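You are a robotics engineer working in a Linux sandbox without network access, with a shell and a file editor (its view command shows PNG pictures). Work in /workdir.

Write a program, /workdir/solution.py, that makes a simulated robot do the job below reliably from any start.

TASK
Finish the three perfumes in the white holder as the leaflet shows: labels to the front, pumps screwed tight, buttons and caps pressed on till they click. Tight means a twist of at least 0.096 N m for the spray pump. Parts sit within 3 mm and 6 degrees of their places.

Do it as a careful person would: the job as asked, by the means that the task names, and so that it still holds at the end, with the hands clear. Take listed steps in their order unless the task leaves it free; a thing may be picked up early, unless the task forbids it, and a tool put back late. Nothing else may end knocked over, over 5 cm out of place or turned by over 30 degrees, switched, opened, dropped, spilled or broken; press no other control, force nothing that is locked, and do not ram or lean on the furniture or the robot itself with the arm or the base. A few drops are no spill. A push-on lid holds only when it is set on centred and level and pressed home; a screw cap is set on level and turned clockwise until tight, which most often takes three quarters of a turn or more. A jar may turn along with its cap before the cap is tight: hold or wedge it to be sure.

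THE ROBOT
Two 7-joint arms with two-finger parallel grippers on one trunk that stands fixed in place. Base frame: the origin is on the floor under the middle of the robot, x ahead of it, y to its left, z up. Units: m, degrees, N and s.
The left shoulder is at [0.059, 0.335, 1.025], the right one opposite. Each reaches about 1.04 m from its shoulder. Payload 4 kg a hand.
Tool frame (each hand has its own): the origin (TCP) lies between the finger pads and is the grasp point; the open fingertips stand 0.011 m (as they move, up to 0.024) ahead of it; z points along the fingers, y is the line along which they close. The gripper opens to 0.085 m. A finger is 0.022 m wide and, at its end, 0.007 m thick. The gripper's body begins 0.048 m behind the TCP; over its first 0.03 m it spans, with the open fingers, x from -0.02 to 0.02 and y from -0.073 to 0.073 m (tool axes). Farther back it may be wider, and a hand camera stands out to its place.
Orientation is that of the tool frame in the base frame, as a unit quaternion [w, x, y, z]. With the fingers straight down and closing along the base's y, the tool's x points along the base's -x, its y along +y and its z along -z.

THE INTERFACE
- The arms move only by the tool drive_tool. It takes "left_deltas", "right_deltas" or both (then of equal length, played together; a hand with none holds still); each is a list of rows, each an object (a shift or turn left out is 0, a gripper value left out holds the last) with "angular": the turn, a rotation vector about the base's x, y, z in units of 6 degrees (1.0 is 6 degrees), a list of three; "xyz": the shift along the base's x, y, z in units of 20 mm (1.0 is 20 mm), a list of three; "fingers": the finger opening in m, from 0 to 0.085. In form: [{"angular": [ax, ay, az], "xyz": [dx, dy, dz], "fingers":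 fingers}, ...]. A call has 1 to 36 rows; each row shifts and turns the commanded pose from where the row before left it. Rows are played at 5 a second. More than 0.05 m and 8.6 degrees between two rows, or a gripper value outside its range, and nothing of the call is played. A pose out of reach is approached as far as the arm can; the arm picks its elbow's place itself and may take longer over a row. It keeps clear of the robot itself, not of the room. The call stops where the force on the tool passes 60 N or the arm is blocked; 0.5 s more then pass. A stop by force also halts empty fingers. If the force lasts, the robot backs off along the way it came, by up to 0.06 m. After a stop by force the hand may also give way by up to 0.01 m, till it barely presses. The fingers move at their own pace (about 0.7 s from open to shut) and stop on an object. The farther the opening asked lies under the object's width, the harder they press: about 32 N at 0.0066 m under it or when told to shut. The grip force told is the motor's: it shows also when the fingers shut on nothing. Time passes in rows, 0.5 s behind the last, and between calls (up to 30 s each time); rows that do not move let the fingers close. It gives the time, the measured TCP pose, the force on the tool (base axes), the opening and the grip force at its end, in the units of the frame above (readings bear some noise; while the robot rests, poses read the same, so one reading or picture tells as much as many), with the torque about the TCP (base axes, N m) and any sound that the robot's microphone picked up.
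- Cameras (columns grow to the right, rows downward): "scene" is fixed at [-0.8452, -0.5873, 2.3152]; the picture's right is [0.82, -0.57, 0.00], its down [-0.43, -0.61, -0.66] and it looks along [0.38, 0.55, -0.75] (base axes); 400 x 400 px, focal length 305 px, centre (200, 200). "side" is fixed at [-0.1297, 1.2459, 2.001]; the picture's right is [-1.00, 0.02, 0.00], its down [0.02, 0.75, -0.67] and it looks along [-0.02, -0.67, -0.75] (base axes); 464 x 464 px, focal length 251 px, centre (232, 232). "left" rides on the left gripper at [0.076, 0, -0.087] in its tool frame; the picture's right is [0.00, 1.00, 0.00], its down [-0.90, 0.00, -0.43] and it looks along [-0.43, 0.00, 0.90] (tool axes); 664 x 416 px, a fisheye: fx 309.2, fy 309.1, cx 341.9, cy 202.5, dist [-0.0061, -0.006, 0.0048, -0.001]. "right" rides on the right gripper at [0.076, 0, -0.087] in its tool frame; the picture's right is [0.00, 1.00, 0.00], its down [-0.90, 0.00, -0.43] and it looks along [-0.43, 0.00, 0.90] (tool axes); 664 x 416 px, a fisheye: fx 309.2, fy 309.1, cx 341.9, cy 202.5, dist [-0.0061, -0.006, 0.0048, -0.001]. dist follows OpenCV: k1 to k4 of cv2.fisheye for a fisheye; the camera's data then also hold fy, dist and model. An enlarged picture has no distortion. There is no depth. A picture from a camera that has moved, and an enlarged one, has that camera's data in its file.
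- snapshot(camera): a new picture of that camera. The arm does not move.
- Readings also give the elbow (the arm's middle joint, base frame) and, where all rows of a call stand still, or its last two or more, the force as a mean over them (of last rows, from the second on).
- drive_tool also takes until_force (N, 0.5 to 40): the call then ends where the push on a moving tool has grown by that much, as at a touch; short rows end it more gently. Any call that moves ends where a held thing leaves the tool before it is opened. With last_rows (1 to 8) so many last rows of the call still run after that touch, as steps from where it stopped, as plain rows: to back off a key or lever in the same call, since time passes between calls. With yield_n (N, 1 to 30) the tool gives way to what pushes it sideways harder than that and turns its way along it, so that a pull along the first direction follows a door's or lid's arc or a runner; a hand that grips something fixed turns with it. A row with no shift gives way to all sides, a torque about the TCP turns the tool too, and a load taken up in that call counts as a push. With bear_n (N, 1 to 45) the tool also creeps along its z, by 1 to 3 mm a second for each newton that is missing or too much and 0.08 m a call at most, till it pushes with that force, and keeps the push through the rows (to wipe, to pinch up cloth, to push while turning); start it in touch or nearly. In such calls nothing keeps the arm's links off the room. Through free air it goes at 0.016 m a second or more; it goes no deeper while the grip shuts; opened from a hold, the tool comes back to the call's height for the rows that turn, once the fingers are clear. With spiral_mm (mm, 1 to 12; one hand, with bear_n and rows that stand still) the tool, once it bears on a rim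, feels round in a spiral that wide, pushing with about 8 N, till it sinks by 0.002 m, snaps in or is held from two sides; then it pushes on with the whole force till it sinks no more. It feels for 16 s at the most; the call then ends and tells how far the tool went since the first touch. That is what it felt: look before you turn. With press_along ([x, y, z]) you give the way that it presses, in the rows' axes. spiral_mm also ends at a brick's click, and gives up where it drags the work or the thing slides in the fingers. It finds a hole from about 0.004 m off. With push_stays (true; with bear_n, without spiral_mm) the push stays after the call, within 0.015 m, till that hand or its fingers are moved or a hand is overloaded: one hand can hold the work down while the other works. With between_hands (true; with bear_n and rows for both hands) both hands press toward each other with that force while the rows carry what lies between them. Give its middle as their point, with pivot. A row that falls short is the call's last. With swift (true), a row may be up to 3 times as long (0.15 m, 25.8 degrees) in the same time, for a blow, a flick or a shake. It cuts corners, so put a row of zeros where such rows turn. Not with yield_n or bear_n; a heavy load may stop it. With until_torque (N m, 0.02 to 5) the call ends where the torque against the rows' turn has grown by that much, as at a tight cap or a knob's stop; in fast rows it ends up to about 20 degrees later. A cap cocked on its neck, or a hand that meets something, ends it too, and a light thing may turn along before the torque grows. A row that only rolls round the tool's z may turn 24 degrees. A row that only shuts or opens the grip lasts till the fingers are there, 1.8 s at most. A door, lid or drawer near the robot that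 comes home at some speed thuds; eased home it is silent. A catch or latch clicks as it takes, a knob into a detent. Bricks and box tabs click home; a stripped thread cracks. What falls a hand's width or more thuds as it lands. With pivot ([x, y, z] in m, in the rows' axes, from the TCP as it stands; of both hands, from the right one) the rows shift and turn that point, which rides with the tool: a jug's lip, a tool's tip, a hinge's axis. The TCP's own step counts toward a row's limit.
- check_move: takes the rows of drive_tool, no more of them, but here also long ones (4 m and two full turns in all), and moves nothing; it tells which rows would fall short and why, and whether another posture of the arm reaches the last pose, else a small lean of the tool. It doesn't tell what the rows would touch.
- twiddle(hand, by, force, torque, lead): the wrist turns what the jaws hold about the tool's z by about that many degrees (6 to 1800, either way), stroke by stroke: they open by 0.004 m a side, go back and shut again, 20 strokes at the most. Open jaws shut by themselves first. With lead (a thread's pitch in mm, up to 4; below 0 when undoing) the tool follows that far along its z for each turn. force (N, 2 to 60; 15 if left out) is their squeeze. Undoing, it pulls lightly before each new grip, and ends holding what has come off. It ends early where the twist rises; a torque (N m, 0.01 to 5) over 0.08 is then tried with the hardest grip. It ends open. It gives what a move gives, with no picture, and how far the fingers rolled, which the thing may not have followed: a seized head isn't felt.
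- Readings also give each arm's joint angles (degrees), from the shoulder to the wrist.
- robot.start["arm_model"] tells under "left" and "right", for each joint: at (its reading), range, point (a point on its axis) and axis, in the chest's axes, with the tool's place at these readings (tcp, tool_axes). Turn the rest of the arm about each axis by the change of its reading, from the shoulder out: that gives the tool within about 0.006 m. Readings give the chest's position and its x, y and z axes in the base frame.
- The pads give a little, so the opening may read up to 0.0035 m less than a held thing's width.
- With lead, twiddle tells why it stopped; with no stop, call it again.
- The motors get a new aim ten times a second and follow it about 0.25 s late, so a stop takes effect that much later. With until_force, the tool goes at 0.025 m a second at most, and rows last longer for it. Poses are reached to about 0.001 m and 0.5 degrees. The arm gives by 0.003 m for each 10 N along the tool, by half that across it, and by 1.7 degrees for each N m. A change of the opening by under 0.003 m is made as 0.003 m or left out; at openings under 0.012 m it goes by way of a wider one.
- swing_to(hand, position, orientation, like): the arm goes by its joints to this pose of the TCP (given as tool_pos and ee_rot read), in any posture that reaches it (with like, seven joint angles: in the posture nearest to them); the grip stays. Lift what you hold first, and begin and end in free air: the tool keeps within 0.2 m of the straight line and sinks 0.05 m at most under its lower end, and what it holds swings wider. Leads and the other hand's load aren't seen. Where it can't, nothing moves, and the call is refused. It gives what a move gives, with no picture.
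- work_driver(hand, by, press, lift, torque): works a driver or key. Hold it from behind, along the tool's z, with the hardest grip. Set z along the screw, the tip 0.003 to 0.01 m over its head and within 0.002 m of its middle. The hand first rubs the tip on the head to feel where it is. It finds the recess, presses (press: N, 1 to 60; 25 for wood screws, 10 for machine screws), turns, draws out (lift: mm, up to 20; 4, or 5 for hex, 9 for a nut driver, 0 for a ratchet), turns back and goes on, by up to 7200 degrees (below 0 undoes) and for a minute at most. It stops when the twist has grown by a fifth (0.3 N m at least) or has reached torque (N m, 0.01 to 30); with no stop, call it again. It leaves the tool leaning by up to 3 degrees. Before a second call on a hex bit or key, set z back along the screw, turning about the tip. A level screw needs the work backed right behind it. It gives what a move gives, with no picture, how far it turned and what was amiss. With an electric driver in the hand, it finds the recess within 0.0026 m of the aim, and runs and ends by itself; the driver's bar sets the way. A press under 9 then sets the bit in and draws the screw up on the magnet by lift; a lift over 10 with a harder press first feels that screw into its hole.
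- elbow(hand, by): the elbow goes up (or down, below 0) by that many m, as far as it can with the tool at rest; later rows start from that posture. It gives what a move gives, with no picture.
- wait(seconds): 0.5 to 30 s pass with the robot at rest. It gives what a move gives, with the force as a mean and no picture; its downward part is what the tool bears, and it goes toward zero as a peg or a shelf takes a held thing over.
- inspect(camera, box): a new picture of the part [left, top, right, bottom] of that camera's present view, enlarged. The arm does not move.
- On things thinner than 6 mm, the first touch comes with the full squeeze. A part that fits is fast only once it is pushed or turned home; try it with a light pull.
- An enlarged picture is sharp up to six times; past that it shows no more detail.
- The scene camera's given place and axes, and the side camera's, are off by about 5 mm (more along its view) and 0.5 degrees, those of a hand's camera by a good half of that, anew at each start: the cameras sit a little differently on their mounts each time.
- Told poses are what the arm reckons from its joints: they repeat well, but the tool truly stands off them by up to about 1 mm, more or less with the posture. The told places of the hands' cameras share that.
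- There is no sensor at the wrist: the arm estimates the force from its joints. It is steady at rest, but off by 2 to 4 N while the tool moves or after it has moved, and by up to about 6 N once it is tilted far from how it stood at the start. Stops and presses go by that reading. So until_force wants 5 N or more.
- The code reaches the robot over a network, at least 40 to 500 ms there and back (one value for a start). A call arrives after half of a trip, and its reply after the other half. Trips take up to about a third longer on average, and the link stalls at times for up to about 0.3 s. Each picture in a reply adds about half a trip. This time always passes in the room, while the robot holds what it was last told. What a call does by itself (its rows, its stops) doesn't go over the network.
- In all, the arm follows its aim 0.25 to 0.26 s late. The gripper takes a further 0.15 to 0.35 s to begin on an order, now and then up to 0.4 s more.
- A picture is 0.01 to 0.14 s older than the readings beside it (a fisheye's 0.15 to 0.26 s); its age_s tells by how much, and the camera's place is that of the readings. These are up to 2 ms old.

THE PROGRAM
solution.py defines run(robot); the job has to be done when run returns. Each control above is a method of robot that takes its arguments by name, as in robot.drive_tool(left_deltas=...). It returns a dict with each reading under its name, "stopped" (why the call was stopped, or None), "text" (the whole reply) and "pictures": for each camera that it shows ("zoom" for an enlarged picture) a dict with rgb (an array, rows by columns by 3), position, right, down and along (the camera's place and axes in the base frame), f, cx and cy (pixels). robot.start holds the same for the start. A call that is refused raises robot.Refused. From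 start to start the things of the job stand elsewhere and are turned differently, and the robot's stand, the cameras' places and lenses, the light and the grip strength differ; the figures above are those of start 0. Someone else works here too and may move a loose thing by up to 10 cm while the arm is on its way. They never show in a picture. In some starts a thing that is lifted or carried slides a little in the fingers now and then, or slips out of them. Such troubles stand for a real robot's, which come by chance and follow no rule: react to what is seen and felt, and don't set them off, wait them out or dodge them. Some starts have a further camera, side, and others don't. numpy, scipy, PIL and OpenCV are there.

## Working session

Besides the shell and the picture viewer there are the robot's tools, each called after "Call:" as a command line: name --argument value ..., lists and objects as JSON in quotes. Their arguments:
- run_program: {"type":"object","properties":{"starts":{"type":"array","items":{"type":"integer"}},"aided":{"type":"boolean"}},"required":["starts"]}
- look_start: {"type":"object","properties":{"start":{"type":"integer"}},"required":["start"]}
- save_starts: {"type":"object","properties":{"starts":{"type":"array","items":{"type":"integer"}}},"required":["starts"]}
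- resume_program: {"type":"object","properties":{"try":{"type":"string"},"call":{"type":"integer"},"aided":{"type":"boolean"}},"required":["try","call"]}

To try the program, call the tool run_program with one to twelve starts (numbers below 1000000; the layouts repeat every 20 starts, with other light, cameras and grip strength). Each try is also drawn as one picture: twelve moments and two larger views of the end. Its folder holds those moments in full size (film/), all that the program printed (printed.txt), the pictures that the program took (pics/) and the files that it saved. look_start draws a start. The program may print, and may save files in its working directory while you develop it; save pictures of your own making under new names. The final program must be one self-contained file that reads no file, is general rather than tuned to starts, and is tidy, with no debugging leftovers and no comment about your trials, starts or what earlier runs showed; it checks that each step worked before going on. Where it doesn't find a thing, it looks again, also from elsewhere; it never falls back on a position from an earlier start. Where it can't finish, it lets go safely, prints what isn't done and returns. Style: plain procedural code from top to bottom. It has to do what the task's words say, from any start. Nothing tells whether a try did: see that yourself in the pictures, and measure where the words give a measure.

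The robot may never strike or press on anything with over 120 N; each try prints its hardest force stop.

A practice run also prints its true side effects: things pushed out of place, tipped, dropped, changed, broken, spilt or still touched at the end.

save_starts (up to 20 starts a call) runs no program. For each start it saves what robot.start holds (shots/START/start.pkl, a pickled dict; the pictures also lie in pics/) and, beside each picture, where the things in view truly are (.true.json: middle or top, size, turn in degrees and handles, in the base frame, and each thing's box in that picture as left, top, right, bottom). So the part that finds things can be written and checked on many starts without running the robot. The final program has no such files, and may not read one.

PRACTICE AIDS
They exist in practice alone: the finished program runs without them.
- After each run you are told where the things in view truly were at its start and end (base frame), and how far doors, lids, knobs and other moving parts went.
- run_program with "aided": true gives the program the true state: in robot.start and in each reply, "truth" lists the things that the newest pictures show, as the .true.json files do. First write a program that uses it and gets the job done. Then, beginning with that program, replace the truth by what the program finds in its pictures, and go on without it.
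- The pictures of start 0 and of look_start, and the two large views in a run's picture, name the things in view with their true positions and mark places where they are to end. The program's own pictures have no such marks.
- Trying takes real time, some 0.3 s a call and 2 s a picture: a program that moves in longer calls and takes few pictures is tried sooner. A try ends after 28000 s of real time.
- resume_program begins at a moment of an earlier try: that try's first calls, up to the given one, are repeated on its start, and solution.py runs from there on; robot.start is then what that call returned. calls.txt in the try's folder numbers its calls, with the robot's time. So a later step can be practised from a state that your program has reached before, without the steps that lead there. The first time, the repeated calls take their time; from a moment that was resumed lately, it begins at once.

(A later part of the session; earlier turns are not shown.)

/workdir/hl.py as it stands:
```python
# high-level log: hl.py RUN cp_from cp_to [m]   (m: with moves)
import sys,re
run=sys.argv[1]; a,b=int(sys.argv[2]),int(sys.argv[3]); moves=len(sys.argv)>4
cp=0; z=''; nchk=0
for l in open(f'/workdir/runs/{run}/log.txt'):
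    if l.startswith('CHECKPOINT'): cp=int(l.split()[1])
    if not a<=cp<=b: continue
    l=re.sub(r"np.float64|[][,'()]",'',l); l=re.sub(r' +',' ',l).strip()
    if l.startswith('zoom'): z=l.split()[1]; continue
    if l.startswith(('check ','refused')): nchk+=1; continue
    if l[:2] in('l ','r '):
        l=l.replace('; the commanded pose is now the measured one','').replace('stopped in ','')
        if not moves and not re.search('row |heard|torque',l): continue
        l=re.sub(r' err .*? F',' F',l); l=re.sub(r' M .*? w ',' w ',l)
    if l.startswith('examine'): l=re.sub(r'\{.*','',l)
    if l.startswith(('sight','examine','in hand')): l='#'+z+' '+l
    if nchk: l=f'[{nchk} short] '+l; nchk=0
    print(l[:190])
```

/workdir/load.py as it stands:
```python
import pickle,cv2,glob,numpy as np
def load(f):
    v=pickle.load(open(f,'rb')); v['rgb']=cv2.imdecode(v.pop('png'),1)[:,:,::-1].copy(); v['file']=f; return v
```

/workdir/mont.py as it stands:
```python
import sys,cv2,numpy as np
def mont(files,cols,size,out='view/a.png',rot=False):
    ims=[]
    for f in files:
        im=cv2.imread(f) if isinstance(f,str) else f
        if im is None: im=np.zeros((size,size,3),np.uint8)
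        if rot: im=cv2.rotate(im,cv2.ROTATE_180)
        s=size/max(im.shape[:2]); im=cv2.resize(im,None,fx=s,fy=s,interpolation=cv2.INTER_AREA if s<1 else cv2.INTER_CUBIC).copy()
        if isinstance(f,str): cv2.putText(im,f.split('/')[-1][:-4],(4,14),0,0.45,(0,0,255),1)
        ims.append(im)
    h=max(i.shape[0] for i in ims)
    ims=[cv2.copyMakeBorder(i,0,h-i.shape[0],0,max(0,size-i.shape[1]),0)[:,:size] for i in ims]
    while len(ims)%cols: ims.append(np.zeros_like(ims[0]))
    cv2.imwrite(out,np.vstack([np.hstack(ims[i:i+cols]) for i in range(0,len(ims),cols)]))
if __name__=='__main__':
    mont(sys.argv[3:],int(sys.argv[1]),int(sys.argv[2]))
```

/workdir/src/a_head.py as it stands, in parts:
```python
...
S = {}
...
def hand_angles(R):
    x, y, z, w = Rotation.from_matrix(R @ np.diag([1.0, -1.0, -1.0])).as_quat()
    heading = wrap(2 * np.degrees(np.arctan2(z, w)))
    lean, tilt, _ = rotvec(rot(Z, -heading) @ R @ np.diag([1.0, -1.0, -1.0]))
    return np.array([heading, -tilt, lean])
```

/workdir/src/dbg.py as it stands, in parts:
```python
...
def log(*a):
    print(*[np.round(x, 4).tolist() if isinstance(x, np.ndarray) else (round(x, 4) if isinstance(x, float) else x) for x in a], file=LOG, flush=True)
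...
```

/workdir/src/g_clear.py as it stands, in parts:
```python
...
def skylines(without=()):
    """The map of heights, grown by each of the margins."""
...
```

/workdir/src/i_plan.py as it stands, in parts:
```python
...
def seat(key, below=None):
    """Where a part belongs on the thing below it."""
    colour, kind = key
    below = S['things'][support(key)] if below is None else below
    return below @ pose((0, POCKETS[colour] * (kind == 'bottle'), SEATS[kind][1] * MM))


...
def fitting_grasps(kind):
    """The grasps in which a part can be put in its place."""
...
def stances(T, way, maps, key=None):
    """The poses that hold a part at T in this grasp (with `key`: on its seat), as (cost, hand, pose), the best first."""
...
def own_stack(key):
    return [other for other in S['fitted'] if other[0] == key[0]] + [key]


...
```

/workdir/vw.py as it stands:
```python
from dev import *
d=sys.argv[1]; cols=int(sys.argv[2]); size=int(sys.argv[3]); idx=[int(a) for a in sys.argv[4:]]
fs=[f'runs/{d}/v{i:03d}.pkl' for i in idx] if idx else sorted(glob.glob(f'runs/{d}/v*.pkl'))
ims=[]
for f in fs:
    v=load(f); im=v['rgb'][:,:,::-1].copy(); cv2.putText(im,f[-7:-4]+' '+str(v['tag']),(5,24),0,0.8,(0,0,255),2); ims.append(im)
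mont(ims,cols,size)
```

View /workdir/runs/027_start55/film.png

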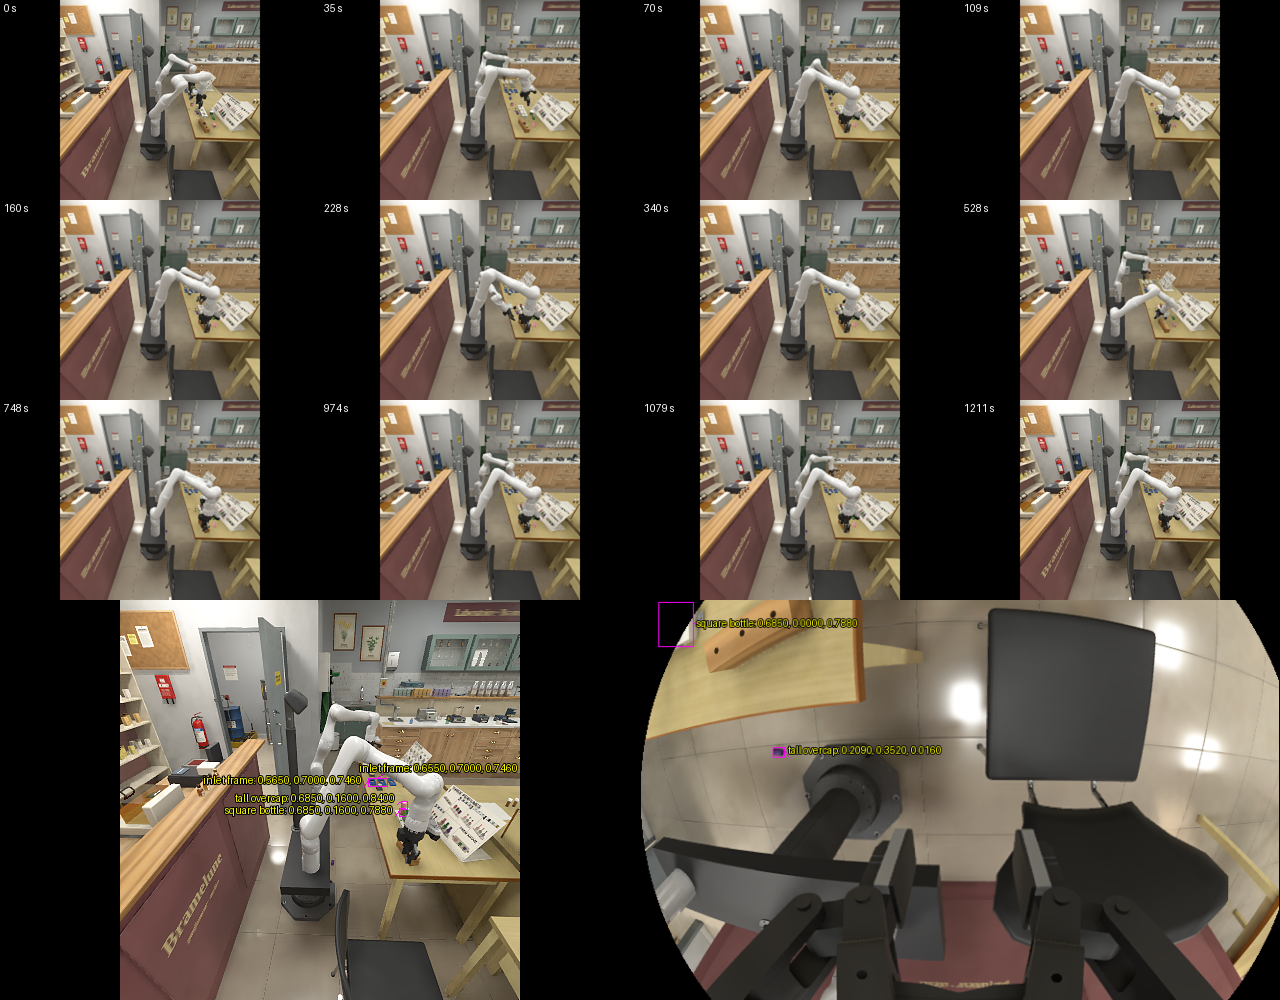

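```bash
cd /workdir && cat > t29.py <<'E'
# all picks and whether the part left the fingers
import sys,re,glob,collections
tab=collections.defaultdict(lambda:[0,0])
for f in sorted(glob.glob('runs/02[5-9]_*/log.txt')+glob.glob('runs/03*/log.txt')):
    L=open(f).read().split('CHECKPOINT')[1:]; n=0
    for cp in L:
        P=[l for l in cp.split('\n') if l.startswith('plan') and l.endswith('True')]
        if not P or 'no longer there' in cp: continue
        t=re.sub(r"[][,'()]",' ',P[-1]).split(); kind=t[2]; n+=1
        key=(kind,t[6],'shallow' if (abs(float(t[14]))>=17 or (kind in('button',) and abs(float(t[14]))>=14)) else 'deep')
        slip='left the tool' in cp or 'slipped' in cp
        tab[key][0]+=1; tab[key][1]+=slip
        if slip:
            ls=cp.split('\n'); i=next(i for i,l in enumerate(ls) if 'left the tool' in l or 'slipped' in l)
            mv=[re.sub(r"[][,'()]",' ',l).split() for l in ls[:i+1] if re.match(r'\s+[lr] \d',l)]
            g=max(j for j in range(1,len(mv)) if float(mv[j][mv[j].index('w')+1] if 'w' in mv[j] else 0)>0 and float(mv[j-1][mv[j-1].index('w')+1])>float(t[6])+0.003)
            print(f[5:16],'pick#',n,t[1:3],t[5:7],'U',t[8:11],'V',t[11:14],'G',t[14:17],'gripped t',mv[g][1],'z',mv[g][4],'w',mv[g][mv[g].index('w')+1],'-> t',mv[-1][1],mv[-1][2:5],'w',mv[-1][mv[-1].index('w')+1], 'thud' in cp)
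for k in sorted(tab): print(k,tab[k])
E
python t29.py | tr -d "',[]"; python vw.py 027_start55 2 600 4 57 2>&1 | tail -2; grep -n "zoom" runs/027_start55/log.txt | sed -n '1,8p;55,60p' | cut -c1-60
```

```text
025_start24 pick# 7 pink pump False 0.004 U 4.0 5.0 6.0 V 0.0 5.0 -0.0 G -23.0 0.0 23.0 gripped t 483.4 z 0.7719 w 0.0148 -> t 485.7 0.7667 -0.3545 0.7717 w 0.0 False
025_start30 pick# 3 pink bottle True 0.046 U -127.0 -0.0 0.0 V 0.0 -0.0 0.0 G 0.0 0.0 64.0 gripped t 185.8 z 0.8035 w 0.046 -> t 195.1 0.6682 0.0625 0.8508 w 0.046 False
026_start37 pick# 12 green cap True 0.032 U -95.0 -20.0 -0.0 V 13.0 70.0 -0.0 G -15.0 0.0 38.0 gripped t 969.5 z 0.7708 w 0.032 -> t 974.6 0.5694 -0.0813 0.8063 w 0.0275 False
027_start43 pick# 1 purple bottle True 0.03 U 119.0 20.0 -0.0 V -90.0 20.0 -0.0 G 0.0 7.0 56.0 gripped t 82.0 z 0.7962 w 0.03 -> t 84.0 0.6203 0.2752 0.8436 w 0.026 False
027_start45 pick# 7 pink pump False 0.003 U -3.0 -5.0 0.0 V -90.0 -5.0 0.0 G 19.0 0.0 -36.0 gripped t 497.1 z 0.7813 w 0.0028 -> t 503.5 0.6897 -0.3302 0.8018 w 0.0 False
027_start50 pick# 5 green pump True 0.0222 U -161.0 -25.0 -0.0 V 15.0 80.0 0.0 G -19.0 0.0 20.0 gripped t 348.5 z 0.768 w 0.0216 -> t 351.0 0.5136 -0.2824 0.8514 w 0.018 True
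027_start51 pick# 5 green pump False 0.0222 U -20.0 5.0 -0.0 V 0.0 5.0 -0.0 G -20.0 0.0 10.0 gripped t 392.7 z 0.7711 w 0.0215 -> t 394.6 0.6 -0.0169 0.8072 w 0.0185 False
027_start51 pick# 15 green cap True 0.032 U 180.0 -30.0 -0.0 V 15.0 60.0 -0.0 G -15.0 0.0 41.0 gripped t 1174.5 z 0.7699 w 0.0312 -> t 1183.4 0.5488 0.0635 0.8112 w 0.028 False
027_start55 pick# 8 green pump True 0.0222 U -45.0 -25.0 -0.0 V 15.0 80.0 -0.0 G -19.0 0.0 20.0 gripped t 531.2 z 0.7682 w 0.0216 -> t 535.6 0.6315 0.0208 0.865 w 0.0168 True
(bottle 0.03 deep) 65 1
(bottle 0.046 deep) 55 1
(button 0.013 deep) 25 0
(button 0.013 shallow) 61 0
(button 0.016 shallow) 5 0
(cap 0.032 deep) 74 2
(cap 0.032 shallow) 15 0
(cap 0.046 deep) 1 0
(cap 0.046 shallow) 7 0
(pump 0.003 shallow) 10 1
(pump 0.004 shallow) 2 1
(pump 0.014 shallow) 1 0
(pump 0.0222 deep) 57 0
(pump 0.0222 shallow) 63 3
4:  zoom 1 left finger
7:  zoom 2 left tile
10:  zoom 3 left tile
13:  zoom 4 left tile
16:  zoom 5 left tile
20:  zoom 6 right finger
23:  zoom 7 right tile
26:  zoom 8 right tile
363:  zoom 55 left tile
366:  zoom 56 left tile
369:  zoom 57 left tile
372:  zoom 58 left tile
376:  zoom 59 right tile
379:  zoom 60 right tile
```

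```bash
cd /workdir && python vw.py 027_start55 2 480 5 58 2>&1 | tail -2
```

```text
(no output)
```

View /workdir/view/a.png

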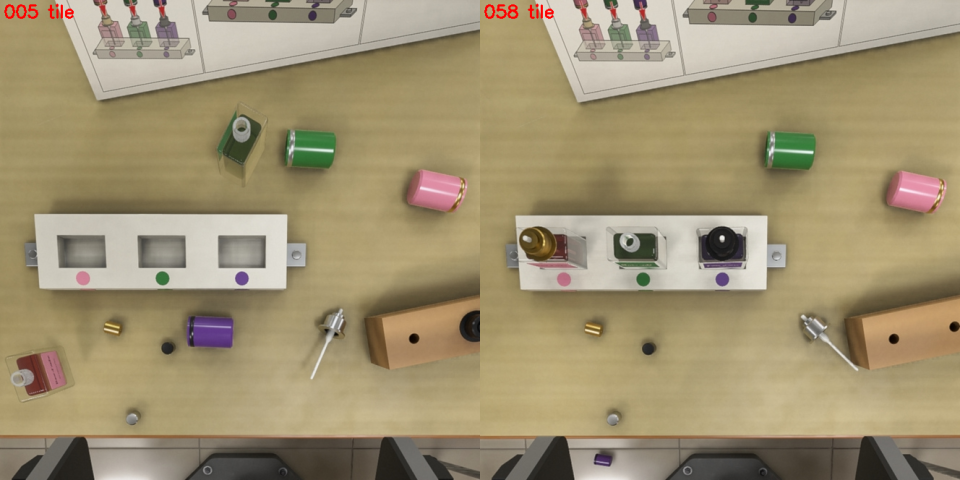

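```bash
cd /workdir && cat > t30.py <<'E'
from dev import *
import gzip
run,cp,colour,kind=sys.argv[1],int(sys.argv[2]),*sys.argv[3:5]
S.update(pickle.load(gzip.open(f'runs/{run}/s{cp:03d}.pkl.gz'))); key=(colour,kind); T=S['things'][key]
print(S['edges'],T[:3,3].round(3),T[:3,2].round(2))
here,there=skylines([key]),skylines(own_stack(key))
for way in fitting_grasps(kind):
    if way['opening']<way['span']+0.01: continue
    p=stances(T,way,here)
    if p:
        q=stances(seat(key),way,there,key)
        print(hand_angles(way['G'][:3,:3]).round(),(1000*way['G'][:3,3]).round(1),'cost',round(way['cost'],2),'pick',round(p[0][0],2),'put',round(q[0][0],2) if q else None)
E
python t30.py 027_start55 8 green pump
```

```text
(np.float64(0.48800000000000016), np.float64(-0.36399999999999966)) [ 0.545 -0.057  0.755] [ 0.68 -0.68 -0.25]
[ 0. 80.  0.] [-21.7   0.   19.5] cost 2.47 pick 0.19 put 0.7
[ 0. 80.  0.] [-19.2   0.   19.5] cost 0.91 pick 0.19 put 0.7
[ 0. 80.  0.] [-19.2   0.   22.5] cost 1.44 pick 1.19 put 0.7
[ 0. 90.  0.] [-20.1   0.   15.5] cost 0.86 pick 0.1 put 2.03
[ 0. 90.  0.] [-17.6   0.   15.5] cost 0.59 pick 0.1 put 2.03
[ 0. 90.  0.] [-20.1   0.   18.5] cost 1.32 pick 0.1 put 1.03
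[ 0. 90.  0.] [-17.6   0.   18.5] cost 1.05 pick 0.1 put 1.03
[  0. -80.   0.] [21.7  0.  19.5] cost 2.47 pick 0.4 put 4.08
[  0. -80.   0.] [19.2  0.  19.5] cost 0.91 pick 0.4 put 4.08
[  0. -80.   0.] [19.2  0.  22.5] cost 1.44 pick 0.4 put 3.77
[  0. -90.   0.] [20.1  0.  15.5] cost 0.86 pick 0.31 put None
[  0. -90.   0.] [17.6  0.  15.5] cost 0.59 pick 0.31 put None
[  0. -90.   0.] [20.1  0.  18.5] cost 1.32 pick 0.31 put None
[  0. -90.   0.] [17.6  0.  18.5] cost 1.05 pick 0.31 put None
```

```bash
cd /workdir && cat > t31.py <<'E'
import re,glob,collections,numpy as np
n=collections.Counter()
for f in sorted(glob.glob('runs/02[6-9]_*/log.txt')+glob.glob('runs/03*/log.txt')):
    for cp in open(f).read().split('CHECKPOINT')[1:]:
        H=[re.sub(r"[][,'()]",' ',l).split() for l in cp.split('\n') if l.startswith('in hand')]
        P=[re.sub(r"[][,'()]",' ',l).split() for l in cp.split('\n') if l.startswith('plan') and l.endswith('True')]
        if not H: continue
        n[H[0][3]]+=1
        for k,h in enumerate(H):
            v=np.array(h[4:11],float)
            if np.linalg.norm(v[:3])>2.2 or np.linalg.norm(v[3:6])>4: print(f[5:16],cp.split()[0],k,h[2:11],P[-1][8:17] if P else '')
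print(n)
E
python t31.py | tr -d "',[]"
```

```text
026_start32 1 0 purple bottle 1.6 0.0 3.0 0.2 -1.2 0.0 0.67 -14.0 20.0 -0.0 -0.0 20.0 0.0 -7.0 0.0 54.0
026_start33 6 0 pink pump 0.2 0.1 3.5 -0.2 1.5 -0.2 0.57 -34.0 -15.0 -0.0 -0.0 90.0 -0.0 -18.0 0.0 16.0
026_start33 16 0 green cap 0.2 -0.4 1.8 -0.0 9.0 0.3 0.69 -8.0 18.0 0.0 45.0 0.0 0.0 17.0 0.0 23.0
026_start35 17 0 pink button -0.2 -0.3 0.3 0.1 -15.0 -0.0 0.88 -14.0 0.0 0.0 -0.0 0.0 0.0 21.0 0.0 8.0
026_start36 4 0 purple pump 0.6 -0.2 3.8 -0.1 -1.3 0.0 0.61 -49.0 20.0 -0.0 -30.0 20.0 -0.0 -3.0 0.0 31.0
026_start37 1 0 purple bottle 2.8 0.0 4.8 -0.0 -1.3 -0.0 0.66 -18.0 20.0 -0.0 0.0 20.0 -0.0 -7.0 0.0 54.0
026_start37 2 0 green bottle 4.0 0.0 1.0 0.2 -1.1 -0.1 0.72 -44.0 -0.0 0.0 90.0 -0.0 0.0 0.0 0.0 54.0
026_start38 5 0 green pump 0.3 -0.0 3.4 0.3 0.7 0.3 0.51 80.0 -15.0 -6.0 0.0 90.0 0.0 -20.0 0.0 16.0
026_start39 4 0 purple pump -0.5 -0.2 3.6 0.9 -1.0 -0.3 0.61 -37.0 20.0 0.0 -30.0 20.0 -0.0 -3.0 0.0 31.0
026_start40 5 0 green pump 0.2 -0.1 3.2 1.2 2.3 1.3 0.53 -33.0 -15.0 -0.0 -1.0 90.0 0.0 -18.0 0.0 16.0
026_start44 2 0 green bottle 1.7 -0.1 4.9 0.0 -1.4 0.0 0.67 27.0 20.0 -0.0 -0.0 20.0 0.0 -7.0 0.0 54.0
026_start44 3 0 pink bottle 3.9 -0.0 3.4 -0.1 -0.5 0.0 0.71 19.0 -0.0 0.0 -90.0 -0.0 0.0 0.0 0.0 54.0
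026_start44 22 0 pink pump 1.1 0.0 2.9 -0.1 6.1 -0.1 0.74 0.0 -15.0 -0.0 0.0 -15.0 -0.0 -18.0 0.0 16.0
026_start46 5 0 green pump -0.5 0.1 3.2 -0.5 2.9 -0.6 0.6 -89.0 -15.0 -0.0 -0.0 90.0 -0.0 -18.0 0.0 16.0
026_start49 1 0 purple bottle -2.2 0.0 21.9 0.2 -0.4 0.1 0.63 -36.0 20.0 -0.0 -90.0 20.0 0.0 0.0 7.0 56.0
027_start43 3 0 pink bottle 3.0 0.1 4.3 -0.2 -0.4 0.1 0.74 88.0 -0.0 0.0 -90.0 -0.0 0.0 0.0 0.0 54.0
027_start43 4 0 purple bottle 2.4 0.0 1.1 -0.0 -0.7 -0.0 0.71 119.0 -0.0 0.0 -90.0 -0.0 0.0 0.0 0.0 54.0
027_start43 8 0 green pump -2.5 0.0 3.1 0.0 4.0 0.0 0.66 -44.0 -15.0 -0.0 0.0 90.0 0.0 -18.0 0.0 16.0
027_start45 5 0 purple pump -3.1 -0.1 -0.3 0.7 4.6 -0.3 0.58 -42.0 20.0 -0.0 -30.0 20.0 -0.0 -3.0 0.0 31.0
027_start45 6 0 green pump 2.3 -0.4 -0.1 -1.2 1.1 -0.9 0.56 -10.0 4.0 -0.0 -90.0 4.0 -0.0 21.0 0.0 24.0
027_start45 9 0 pink pump -1.0 0.2 3.0 -1.3 1.3 -1.5 0.65 114.0 -15.0 -0.0 0.0 90.0 -0.0 -20.0 0.0 16.0
027_start50 1 0 purple bottle 2.2 -0.1 5.3 -0.0 -0.9 -0.0 0.65 38.0 20.0 0.0 -0.0 20.0 -0.0 -7.0 0.0 54.0
027_start51 6 0 pink pump -1.6 0.1 3.3 -0.2 4.0 -0.2 0.64 -16.0 -15.0 -0.0 15.0 90.0 -0.0 -18.0 0.0 16.0
027_start55 13 0 pink button -0.1 -0.3 -0.1 0.0 6.0 0.0 0.88 -14.0 0.0 0.0 -0.0 0.0 0.0 21.0 0.0 8.0
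027_start66 1 0 purple bottle 2.4 0.1 0.5 0.2 0.4 0.2 0.73 18.0 -0.0 0.0 90.0 -0.0 0.0 0.0 0.0 54.0
027_start66 2 0 green bottle 1.4 0.2 4.0 -0.1 0.1 0.0 0.66 -19.0 20.0 0.0 -90.0 20.0 0.0 0.0 7.0 56.0
Counter({pump: 80 bottle: 79 cap: 72 button: 68})
```

```bash
cd /workdir && ls -la runs/027_start50 | grep -v -E " (v[0-9]+.pkl|s[0-9]+.pkl.gz)" | head -20; ls -la --time-style=full-iso runs/027_start50/v06* runs/027_start55/v06[01].pkl | cut -c24-; du -sh runs/027_start5[05] runs; df -h /workdir | tail -1; free -g | head -2; for r in 53 41 42; do echo == $r; grep -B7 -A3 "^TROUBLE" runs/027_start$r/log.txt | sed -E "s/[][,'()]//g; s/ err .* w / w /" | cut -c1-200; done
```

```text
total 10540
drwxr-xr-x  4 agent agent    4096 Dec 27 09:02 .
drwxr-xr-x 92 agent agent    4096 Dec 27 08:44 ..
-rw-r--r--  1 agent agent    7126 Jan  1  1970 calls.txt
drwxr-xr-x  2 agent agent    4096 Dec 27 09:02 film
-rw-r--r--  1 agent agent 1261360 Jan  1  1970 film.png
-rw-r--r--  1 agent agent   42832 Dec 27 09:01 log.txt
drwxr-xr-x  2 agent agent    4096 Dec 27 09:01 pics
-rw-r--r--  1 agent agent     136 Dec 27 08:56 printed.txt
-rw-r--r--  1 agent agent   81411 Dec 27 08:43 solution.py
t 141569 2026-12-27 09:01:33.105930931 +0000 runs/027_start50/v060.pkl
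t 149138 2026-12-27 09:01:40.421777868 +0000 runs/027_start50/v061.pkl
t 187068 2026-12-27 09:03:47.756534420 +0000 runs/027_start55/v060.pkl
t 179646 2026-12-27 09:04:04.722854376 +0000 runs/027_start55/v061.pkl
46M	runs/027_start50
96M	runs/027_start55
3.8G	runs
/dev/vda        252G  5.6G   76G   7% /
               total        used        free      shared  buff/cache   available
Mem:               3           0           3           0           0           3
== 53
    l 876.4 0.4622 0.2032 0.9493 -59.7 39.6 0.5 w 0.0236 J -60 35 -73 124 4 19 52 ;  
    l 880.0 0.4603 0.5204 1.0498 -0.1 -0.2 0.3 w 0.0236 J -52 23 -40 81 15 80 11 ;  
    check 24 right hand would fall short: row 6 7 8 9 10 11 12 13 14 15 16 17 row 6: joint 6 7 at its end 1 is at the shoulder; short by 0.043 m and
    check 26 right hand would fall short: row 7 8 9 10 11 12 13 14 15 16 17 18 19 row 7: joint 6 7 at its end 1 is at the shoulder; short by 0.002 
    check 25 right hand would fall short: row 21 22 23 24 25 row 21: joint 5 7 at its end 1 is at the shoulder; short by 0.015 m and 3.0 degrees; another p
    check 26 right hand would fall short: row 22 23 24 25 26 row 22: joint 5 7 at its end 1 is at the shoulder; short by 0.014 m and 3.0 degrees; another p
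    r 882.4 0.4603 -0.5195 1.0494 0.1 -0.0 -0.2 w 0.0239 J -65 56 -104 81 -122 -106 154 ;  
TROUBLE purple cap it found no way there; nothing moved
    r 884.4 0.4607 -0.5189 1.0999 0.1 -0.0 -0.2 w 0.0239 J -64 50 -101 73 -127 -109 160 ;  
CHECKPOINT 11 green cap 884.4 cpu 58
    r 887.4 0.752 -0.289 0.9496 30.4 39.6 -0.5 w 0.0239 J -40 74 -95 83 -94 -58 164 ;  
== 41
    l 1060.8 0.5703 0.1388 0.9225 -29.8 39.9 0.2 w 0.0236 J -32 71 -98 119 -74 -68 114 ;  
    l 1062.3 0.5701 0.1391 0.9226 -30.0 39.8 0.2 w 0.0236 J -32 71 -98 119 -74 -68 114 ;  
  zoom 101 left purple cap
examine purple cap 0.789 0.0958 0.7559 -0.9803 0.1977 0.0 0.7055 {pink: np.float640.0013117850771329626 green: np.float640.0 purple: np.float640.7448578024976388}
plan purple cap 4.0988 left True 0.032 0.043 170.0 -10.0 18.0 -15.0 80.0 0.0 -20.0 0.0 35.0 True
    l 1072.8 0.5699 0.1396 0.9498 -29.8 39.8 0.3 w 0.0236 J -32 68 -100 117 -78 -69 116 ;  
    l 1075.2 0.6104 0.1358 0.9492 -64.0 29.3 3.8 w 0.0428 J -24 86 -120 92 -88 -91 175 ; the pose is out of reach {left hand out of reach approached as far as the arm can: row 6 row 6: joint 7 at its 
TROUBLE purple cap a move was stopped: the pose is out of reach
    l 1076.8 0.6081 0.1348 0.9992 -64.0 29.3 3.8 w 0.0428 J -21 84 -127 88 -88 -98 175 ;  
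CHECKPOINT 12 green cap 1076.8 cpu 105
    l 1079.6 0.4436 -0.1453 0.9504 -59.9 39.7 0.1 w 0.0428 J 8 85 -114 105 -68 -88 129 ;  
== 42
    r 890.5 0.6253 -0.2329 0.9185 0.4 39.9 -0.4 w 0.0428 J -17 34 -46 114 -82 -33 80 ;  
    r 891.8 0.6253 -0.2331 0.9187 0.4 39.9 -0.4 w 0.0428 J -17 34 -46 114 -82 -33 80 ;  
  zoom 96 right green cap
examine green cap 0.7326 -0.4253 0.7561 -0.4853 0.8744 0.0 0.6828 {pink: np.float640.0 green: np.float640.8935083669936527 purple: np.float640.0}
plan green cap 1.1217 right True 0.032 0.043 119.0 -20.0 -0.0 -3.0 70.0 0.0 -12.0 0.0 38.0 True
    r 896.5 0.6254 -0.2326 0.9501 0.1 39.8 0.2 w 0.0428 J -19 31 -48 112 -93 -32 90 ;  
    r 899.5 0.6566 -0.2916 0.9493 43.0 18.0 0.2 w 0.0428 J -33 80 -113 77 -94 -97 175 ; the pose is out of reach {right hand out of reach approached as far as the arm can: row 7 row 7: joint 7 at its 
TROUBLE green cap a move was stopped: the pose is out of reach
    r 900.8 0.6561 -0.2919 0.9734 42.5 18.1 0.2 w 0.0428 J -30 81 -121 75 -89 -104 175 ; the pose is out of reach {right hand out of reach approached as far as the arm can: row 3 row 3: joint 7 at its
CHECKPOINT 12 pink cap 900.8 cpu 99
    r 903.1 0.5535 -0.3649 0.95 30.0 40.0 0.1 w 0.0428 J -58 93 -127 117 -85 -89 152 ;  
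```

```bash
cd /workdir && python hl.py 027_start66 7 7 | cut -c1-150;  python hl.py 027_start66 11 11 | cut -c1-150; grep -n "zoom" runs/027_start66/log.txt | grep -i "purple" | tail -12 | cut -c1-80
```

```text
CHECKPOINT 7 purple button 708.5 cpu 46
#55 examine purple button 0.6716 0.2138 0.7465 0.2027 -0.9792 0.0 0.726 
plan purple button 1.2944 left True 0.013 0.024 -78.0 0.0 -0.0 -15.0 90.0 -0.0 -20.0 0.0 13.0 True
#56 sight purple button 0.6722 0.2126 0.7465 0.6 -1.2 -0.0 0.7123 53
#57 sight purple button 0.6719 0.2126 0.7465 -0.3 0.1 0.0 0.7212 56
#58 in hand purple button -0.6 -0.0 -0.3 -0.0 -0.6 -0.0 0.8 first 0.8 42 34 33 41 43 42 34 24 29 32 30 29
#59 sight purple pump 0.6842 -0.1002 0.8154 -0.3 0.3 -0.4 0.612 50
miss -0.3 0.1 9.1
l 759.7 0.6673 -0.0958 0.8496 -14.8 91.4 0.2 F -8.8 -1.9 8.1 w 0.0124 J 24 81 -36 94 -12 -95 36 ; {heard: snap}
insert button 1.2 -0.4 -1.4 snap
#60 sight purple button 0.6847 -0.1004 0.8365 0.5 -0.2 -1.3 0.7758 178
CHECKPOINT 11 purple cap 973.2 cpu 69
#82 examine purple cap 0.6742 -0.2332 0.7559 0.7547 0.656 0.0 0.8045 
plan purple cap 0.9926 right True 0.032 0.043 41.0 -10.0 -0.0 15.0 80.0 -0.0 -14.0 0.0 24.0 True
#83 sight purple cap 0.6742 -0.2336 0.7561 0.0 -0.3 0.1 0.8208 209
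#84 sight purple cap 0.6742 -0.2335 0.7562 0.0 0.1 0.2 0.809 206
#85 in hand purple cap -0.8 -0.0 -0.7 0.1 -0.2 0.1 0.76 first 0.76 164 34 51 76 169 163 163 20 58 7 38 -20
#86 sight purple button 0.6851 -0.1003 0.8374 0.4 0.1 -0.3 0.7909 155
miss 0.8 -0.6 39.9
r 1027.2 0.6732 -0.1034 0.8404 15.1 80.7 -0.1 F 0.3 0.9 -0.4 w 0.0316 J 21 65 -3 120 -8 -86 2 ; row 18 right hand: the force on the tool changed by as
insert cap 0.3 0.2 0.5 snap
#87 sight purple cap 0.6844 -0.1004 0.817 -0.7 -0.1 0.3 0.7956 211
350:  zoom 55 left ('purple', 'button')
357:  zoom 56 left ('sight', ('purple', 'button'))
363:  zoom 57 left ('sight', ('purple', 'button'))
371:  zoom 58 left ('held', ('purple', 'button'))
373:  zoom 59 left ('sight', ('purple', 'pump'))
384:  zoom 60 left ('sight', ('purple', 'button'))
525:  zoom 82 right ('purple', 'cap')
532:  zoom 83 right ('sight', ('purple', 'cap'))
538:  zoom 84 right ('sight', ('purple', 'cap'))
546:  zoom 85 right ('held', ('purple', 'cap'))
548:  zoom 86 right ('sight', ('purple', 'button'))
560:  zoom 87 right ('sight', ('purple', 'cap'))
```

```bash
cd /workdir && ls && wc -l src/*.py && cat build.sh && cat src/a_head.py src/b_motion.py src/c_camera.py
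```

```text
build.sh
cal.pkl
cal.py
data.py
dev.py
devlib.py
ed.py
fing.py
fing2.py
hl.py
lg.sh
load.py
log.txt
m2.py
meas.py
mont.py
ov.sh
p2.sh
pics
rect.py
rp.py
runs
seg0.py
shots
solution.py
src
src_b4
start0
t1.py
t10.py
t11.py
t12.py
t13.py
t14.py
t15.py
t16.py
t17.py
t18.py
t19.py
t2.py
t20.py
t21.py
t22.pkl
t22.py
t23.py
t24.py
t25.py
t26.py
t27.py
t28.py
t29.py
t3.py
t30.py
t31.py
t32.py
t4.py
t5.py
t6.py
t7.py
t8.py
t9.py
tl.py
tm.py
view
vis0.py
vw.py
  118 src/a_head.py
   99 src/b_motion.py
   47 src/c_camera.py
  141 src/d_shapes.py
   45 src/dbg.py
  121 src/e_fit.py
  243 src/f_find.py
  174 src/g_clear.py
  125 src/h_look.py
  168 src/i_plan.py
  323 src/j_handle.py
   69 src/k_job.py
   17 src/x_collect.py
   48 src/x_exp1.py
   19 src/x_exp2.py
   34 src/x_exp3.py
   11 src/x_exp4.py
   25 src/x_exp5.py
   16 src/x_exp6.py
    8 src/x_exp7.py
   19 src/x_util.py
 1870 total
#!/bin/bash
# usage: build.sh x_file
cd /workdir; cat src/[a-m]_*.py src/dbg.py "$@" > solution.py
import collections
import functools
import itertools

import cv2
import numpy as np
from scipy.ndimage import map_coordinates, maximum_filter1d
from scipy.spatial.transform import Rotation

HANDS = ('left', 'right')
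X, Y, Z = np.eye(3)
TABLE = 0.74
TRANSIT = 0.95
WRIST = 0.3095
MAP = (0.3, -0.8), (1.1, 1.0)
MM = 0.001
FAINT = 0.3
S = {}

# The leaflet: the steps in their order, and for each perfume the place of its pocket along the holder.
STEPS = ('bottle', 'pump', 'button', 'cap')
POCKETS = {'purple': -0.08, 'green': 0.0, 'pink': 0.08}
PARTS = [(colour, kind) for kind in STEPS for colour in POCKETS]

# Tones against the table's (log brightness, red over green, green over blue). The pink perfume takes the
# gold pump and button, the green one the silver and the purple one the black.
METALS = {'pink': (-0.3, 0.08, 0.28), 'green': (-0.05, -0.06, -0.23), 'purple': (-1.0, -0.06, -0.25)}
PAINTS = {'holder': {'white': (-0.4, -0.5, 0.18)}, 'rest': {'wooden': (-0.12, 0.12, 0.0)},
          'cap': {'pink': (0.1, 0.33, -0.43), 'green': (-0.53, -0.62, 0.27), 'purple': (-0.39, 0.28, -0.93)},
          'bottle': {'pink': (-0.6, 0.35, -0.15), 'green': (-0.68, -0.19, 0.06), 'purple': (-0.73, 0.0, -0.36)},
          'pump': METALS, 'button': METALS}
HOLDER, REST = ('white', 'holder'), ('wooden', 'rest')
SURE = {'holder': 0.85, 'rest': 0.65, 'cap': 0.65, 'bottle': 0.6, 'pump': 0.62, 'button': 0.5}
MARGINS = (1, 3, 5, 8)
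CRAMP = {0: np.inf, 1: 2.5, 3: 1.0, 5: 0.4, 8: 0.0}
HOVER = 0.05
PACE = {False: 0.045, True: 0.018}
POSTURE = [10, 20, 0, 80, 0, 80, 0]
EYE = np.array([0.076, 0, -0.087])
LOOKOUTS = ((0, 0, 0), (-0.05, 0.1, -0.03), (0.04, -0.08, -0.04))
TILTS = (0, 20, 40, 60, 70, 80, 90, -20, -40, -60, -70, -80, -90)

# In mm: what each part goes on, how high its foot sits on that, and how far above its seat it first meets it.
SEATS = {'bottle': ('holder', -17, 17), 'pump': ('bottle', 68, 66), 'button': ('pump', 22, 6), 'cap': ('button', -21, 37)}

# In mm: the radius of the ring round each seat that the camera should see, and its height over the seat.
AIMS = {'bottle': (17, 17), 'pump': (8, 8), 'button': (7, 0), 'cap': (11, 25)}

# In mm: a part's width, the stretch of its axis that the pads may hold, how low they come and how far past the axis.
GRIPS = {'bottle': (46, (25, 64), (42, 30), (11, 17)), 'pump': (22.2, (2, 15), (4.5, 7.5), (4, 6.5, 11, 16)),
         'button': (13, (1, 15), (2, 4), (3.3, 4.7, 11, 15)), 'cap': (32, (8, 44), (9, 20), (5, 11, 14))}


class Trouble(Exception):
    """A step did not go as planned."""


# ---------------------------------------------------------------- geometry

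def unit(v):
    return v / np.maximum(np.linalg.norm(v, axis=-1, keepdims=True), 1e-12)


def wrap(angle):
    return (angle + 180) % 360 - 180


def azimuth(v):
    return np.degrees(np.arctan2(v[1], v[0]))


def rot(axis, degrees=1.0):
    return Rotation.from_rotvec(np.radians(degrees) * np.asarray(axis, float)).as_matrix()


def rotvec(R):
    return np.degrees(Rotation.from_matrix(R).as_rotvec())


def swing(a, b):
    """The least turn that takes the direction a to b."""
    axis = np.cross(a, b)
    return rot(unit(axis), np.degrees(np.arctan2(np.linalg.norm(axis), a @ b)))


def pose(p=(0, 0, 0), R=np.eye(3)):
    T = np.eye(4)
    T[:3, :3], T[:3, 3] = R, p
    return T


def angle_between(A, B):
    return np.linalg.norm(rotvec(A[:3, :3] @ B[:3, :3].T))


def moved(T, shift):
    return pose(T[:3, 3] + shift, T[:3, :3])


def at_height(T, z):
    return moved(T, (z - T[2, 3]) * Z)


def place(T, points):
    return np.asarray(points) @ T[:3, :3].T + T[:3, 3]


def hand_turn(heading, tilt=0.0, lean=0.0):
    """Tool axes: the camera's side faces `heading`, the fingers tilt toward that side and lean across it."""
    return rot(Z, heading) @ rot((lean, -tilt, 0)) @ np.diag([1.0, -1.0, -1.0])


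def hand_angles(R):
    x, y, z, w = Rotation.from_matrix(R @ np.diag([1.0, -1.0, -1.0])).as_quat()
    heading = wrap(2 * np.degrees(np.arctan2(z, w)))
    lean, tilt, _ = rotvec(rot(Z, -heading) @ R @ np.diag([1.0, -1.0, -1.0]))
    return np.array([heading, -tilt, lean])


# ------------------------------------------------------------------ motion

def tool(hand):
    w, x, y, z = S['now'][hand + '_ee_rot']
    return pose(S['now'][hand + '_tool_pos'], Rotation.from_quat([x, y, z, w]).as_matrix())


def width(hand):
    return S['now'][hand + '_width']


def force(hand):
    return np.array(S['now'][hand + '_contact_force'])


def joints(hand):
    return np.array(S['now'][hand + '_joint angles'])


def note(hand, reply, aim=None):
    """Keep a reply's readings, and the pose from which the hand's next rows start."""
    if aim is not None and (np.linalg.norm(reply[hand + '_tool_pos'] - aim[:3, 3]) > 0.02 or any('out of reach' in name for name in reply)):
        reply['stopped'] = reply['stopped'] or 'the pose is out of reach'
    S['now'], S['still'] = reply, False
    S['heard'] += str(reply.get('heard') or '')
    S['aim'][hand] = tool(hand) if aim is None or reply['stopped'] else aim
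    return reply


def rows_through(start, path, step=np.inf, turn=np.inf):
    rows = []
    for T in path:
        shift, spin = T[:3, 3] - start[:3, 3], rotvec(T[:3, :3] @ start[:3, :3].T)
        n = int(max(1, np.ceil(np.linalg.norm(shift) / step), np.ceil(np.linalg.norm(spin) / turn)))
        rows += [({'xyz': list(shift / n / 0.02), 'angular': list(spin / n / 6)},
                  pose(start[:3, 3] + shift * k / n, rot(spin * k / n) @ start[:3, :3])) for k in range(1, n + 1)]
        start = T
    return rows


def drive(hand, path, step=0.04, fingers=None, **options):
    rows = rows_through(S['aim'][hand], path, step, 8.0)
    for first in range(0, len(rows), 36):
        part = rows[first:first + 36]
        deltas = [row if fingers is None else dict(row, fingers=float(fingers)) for row, _ in part]
        reply = note(hand, S['robot'].drive_tool(**{hand + '_deltas': deltas}, **options), part[-1][1])
        if reply['stopped']:
            break
    return reply


def grip(hand, opening):
    reply = S['robot'].drive_tool(**{hand + '_deltas': [{'fingers': float(opening)}]})
    return note(hand, reply, S['aim'][hand])


def rest(hand):
    """Let the arm come to a standstill before a picture or a fine reading."""
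    if not S['still']:
        note(hand, S['robot'].wait(seconds=0.7), S['aim'][hand])
        S['still'] = True
        if np.linalg.norm(S['aim'][hand][:3, 3] - tool(hand)[:3, 3]) > 0.003 and np.linalg.norm(force(hand)) < 6:
            S['aim'][hand] = tool(hand)


def creep(hand, stages, step=0.02, **options):
    """Go through poses, each time making up for the small error that the arm left at the last one."""
    for T in stages:
        aim, now = S['aim'][hand], tool(hand)
        if drive(hand, [pose((T + aim - now)[:3, 3], aim[:3, :3] @ now[:3, :3].T @ T[:3, :3])], step, **options)['stopped']:
            return False
    return True


def stretch(hand, T):
    return np.linalg.norm(T[:3, 3] - WRIST * T[:3, 2] - S['shoulder'][hand])


def in_reach(hand, T):
    return 0.29 < stretch(hand, T) < 0.727


def aloft(hand, T):
    """The pose at the height for crossing the table, or as near to that as the arm reaches."""
    x, y, z = T[:3, 3] - WRIST * T[:3, 2] - S['shoulder'][hand]
    return moved(T, max(0, min(TRANSIT - T[2, 3], np.sqrt(max(0, 0.72 ** 2 - x * x - y * y)) - z)) * Z)


def bearing(hand, p):
    return azimuth(p - S['shoulder'][hand])


def feasible(hand, path):
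    rows = [row for row, _ in rows_through(S['aim'][hand], path)]
    try:
        return 'fall short' not in S['robot'].check_move(**{hand + '_deltas': rows})['text']
    except S['robot'].Refused:
        return False

# ----------------------------------------------------------------- cameras

def project(view, points):
    x, y, z = np.moveaxis((np.asarray(points) - view['T'][:3, 3]) @ view['T'][:3, :3], -1, 0)
    if view.get('model') == 'fisheye':
        r = np.maximum(np.hypot(x, y), 1e-9)
        angle = np.arctan2(r, z)
        scale = angle * (1 + sum(k * angle ** (2 * n + 2) for n, k in enumerate(view['dist']))) / r
    else:
        scale = 1 / np.maximum(z, 1e-3)
    return np.stack([view['f'] * x * scale + view['cx'], view.get('fy', view['f']) * y * scale + view['cy']], -1) - 0.5


def cast(view, pixels, z):
    """Where the rays through pixels of an enlarged picture meet the height z."""
    flat = (np.asarray(pixels, float) + 0.5 - [view['cx'], view['cy']]) / view['f']
    rays = np.concatenate([flat, np.ones_like(flat[..., :1])], -1) @ view['T'][:3, :3].T
    return view['T'][:3, 3] + rays * (z - view['T'][2, 3]) / np.minimum(rays[..., 2:], -1e-3)


def zoom(hand, centre, size):
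    """An enlarged picture of about `size` metres round a point."""
    rest(hand)
    lens = S['lens'][hand]
    view = dict(lens, T=tool(hand) @ S['mount'][hand])
    half = lens['f'] * np.arctan(size / 2 / np.linalg.norm(centre - view['T'][:3, 3]))
    limits = np.array(lens['rgb'].shape[1::-1])
    middle = np.clip(project(view, centre), 10, limits - 10)
    box = np.r_[np.maximum(middle - half, 0), np.minimum(middle + half, limits)]
    reply = S['robot'].inspect(camera=hand, box=[int(round(v)) for v in box])
    S['heard'] += str(reply.get('heard') or '')
    return dict(reply['pictures']['zoom'], T=view['T'], hand=hand, tool=tool(hand), width=width(hand),
                maps={}, covers=[(shape(boxes=jaws(width(hand)) + [PALM]), tool(hand))])


def begin(robot):
    S.clear()
    S.update(robot=robot, now=robot.start, still=True, heard='', aim={}, shoulder={}, mount={}, hue={},
             edges=(0.5, -1.0), things={}, seated=set(), searches=collections.Counter(), fitted={HOLDER}, rolled={}, held=None, lens={},
             out=set(HANDS), clutter=np.zeros(ground().shape[:2], np.uint16))
    for hand in HANDS:
        S['aim'][hand] = tool(hand)
        S['shoulder'][hand] = np.add(robot.start['arm_model'][hand]['point'][1], robot.start['chest position'])
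        S['lens'][hand] = lens = robot.start['pictures'][hand]
        S['mount'][hand] = np.linalg.inv(tool(hand)) @ pose(lens['position'], np.column_stack([lens[k] for k in ('right', 'down', 'along')]))
```

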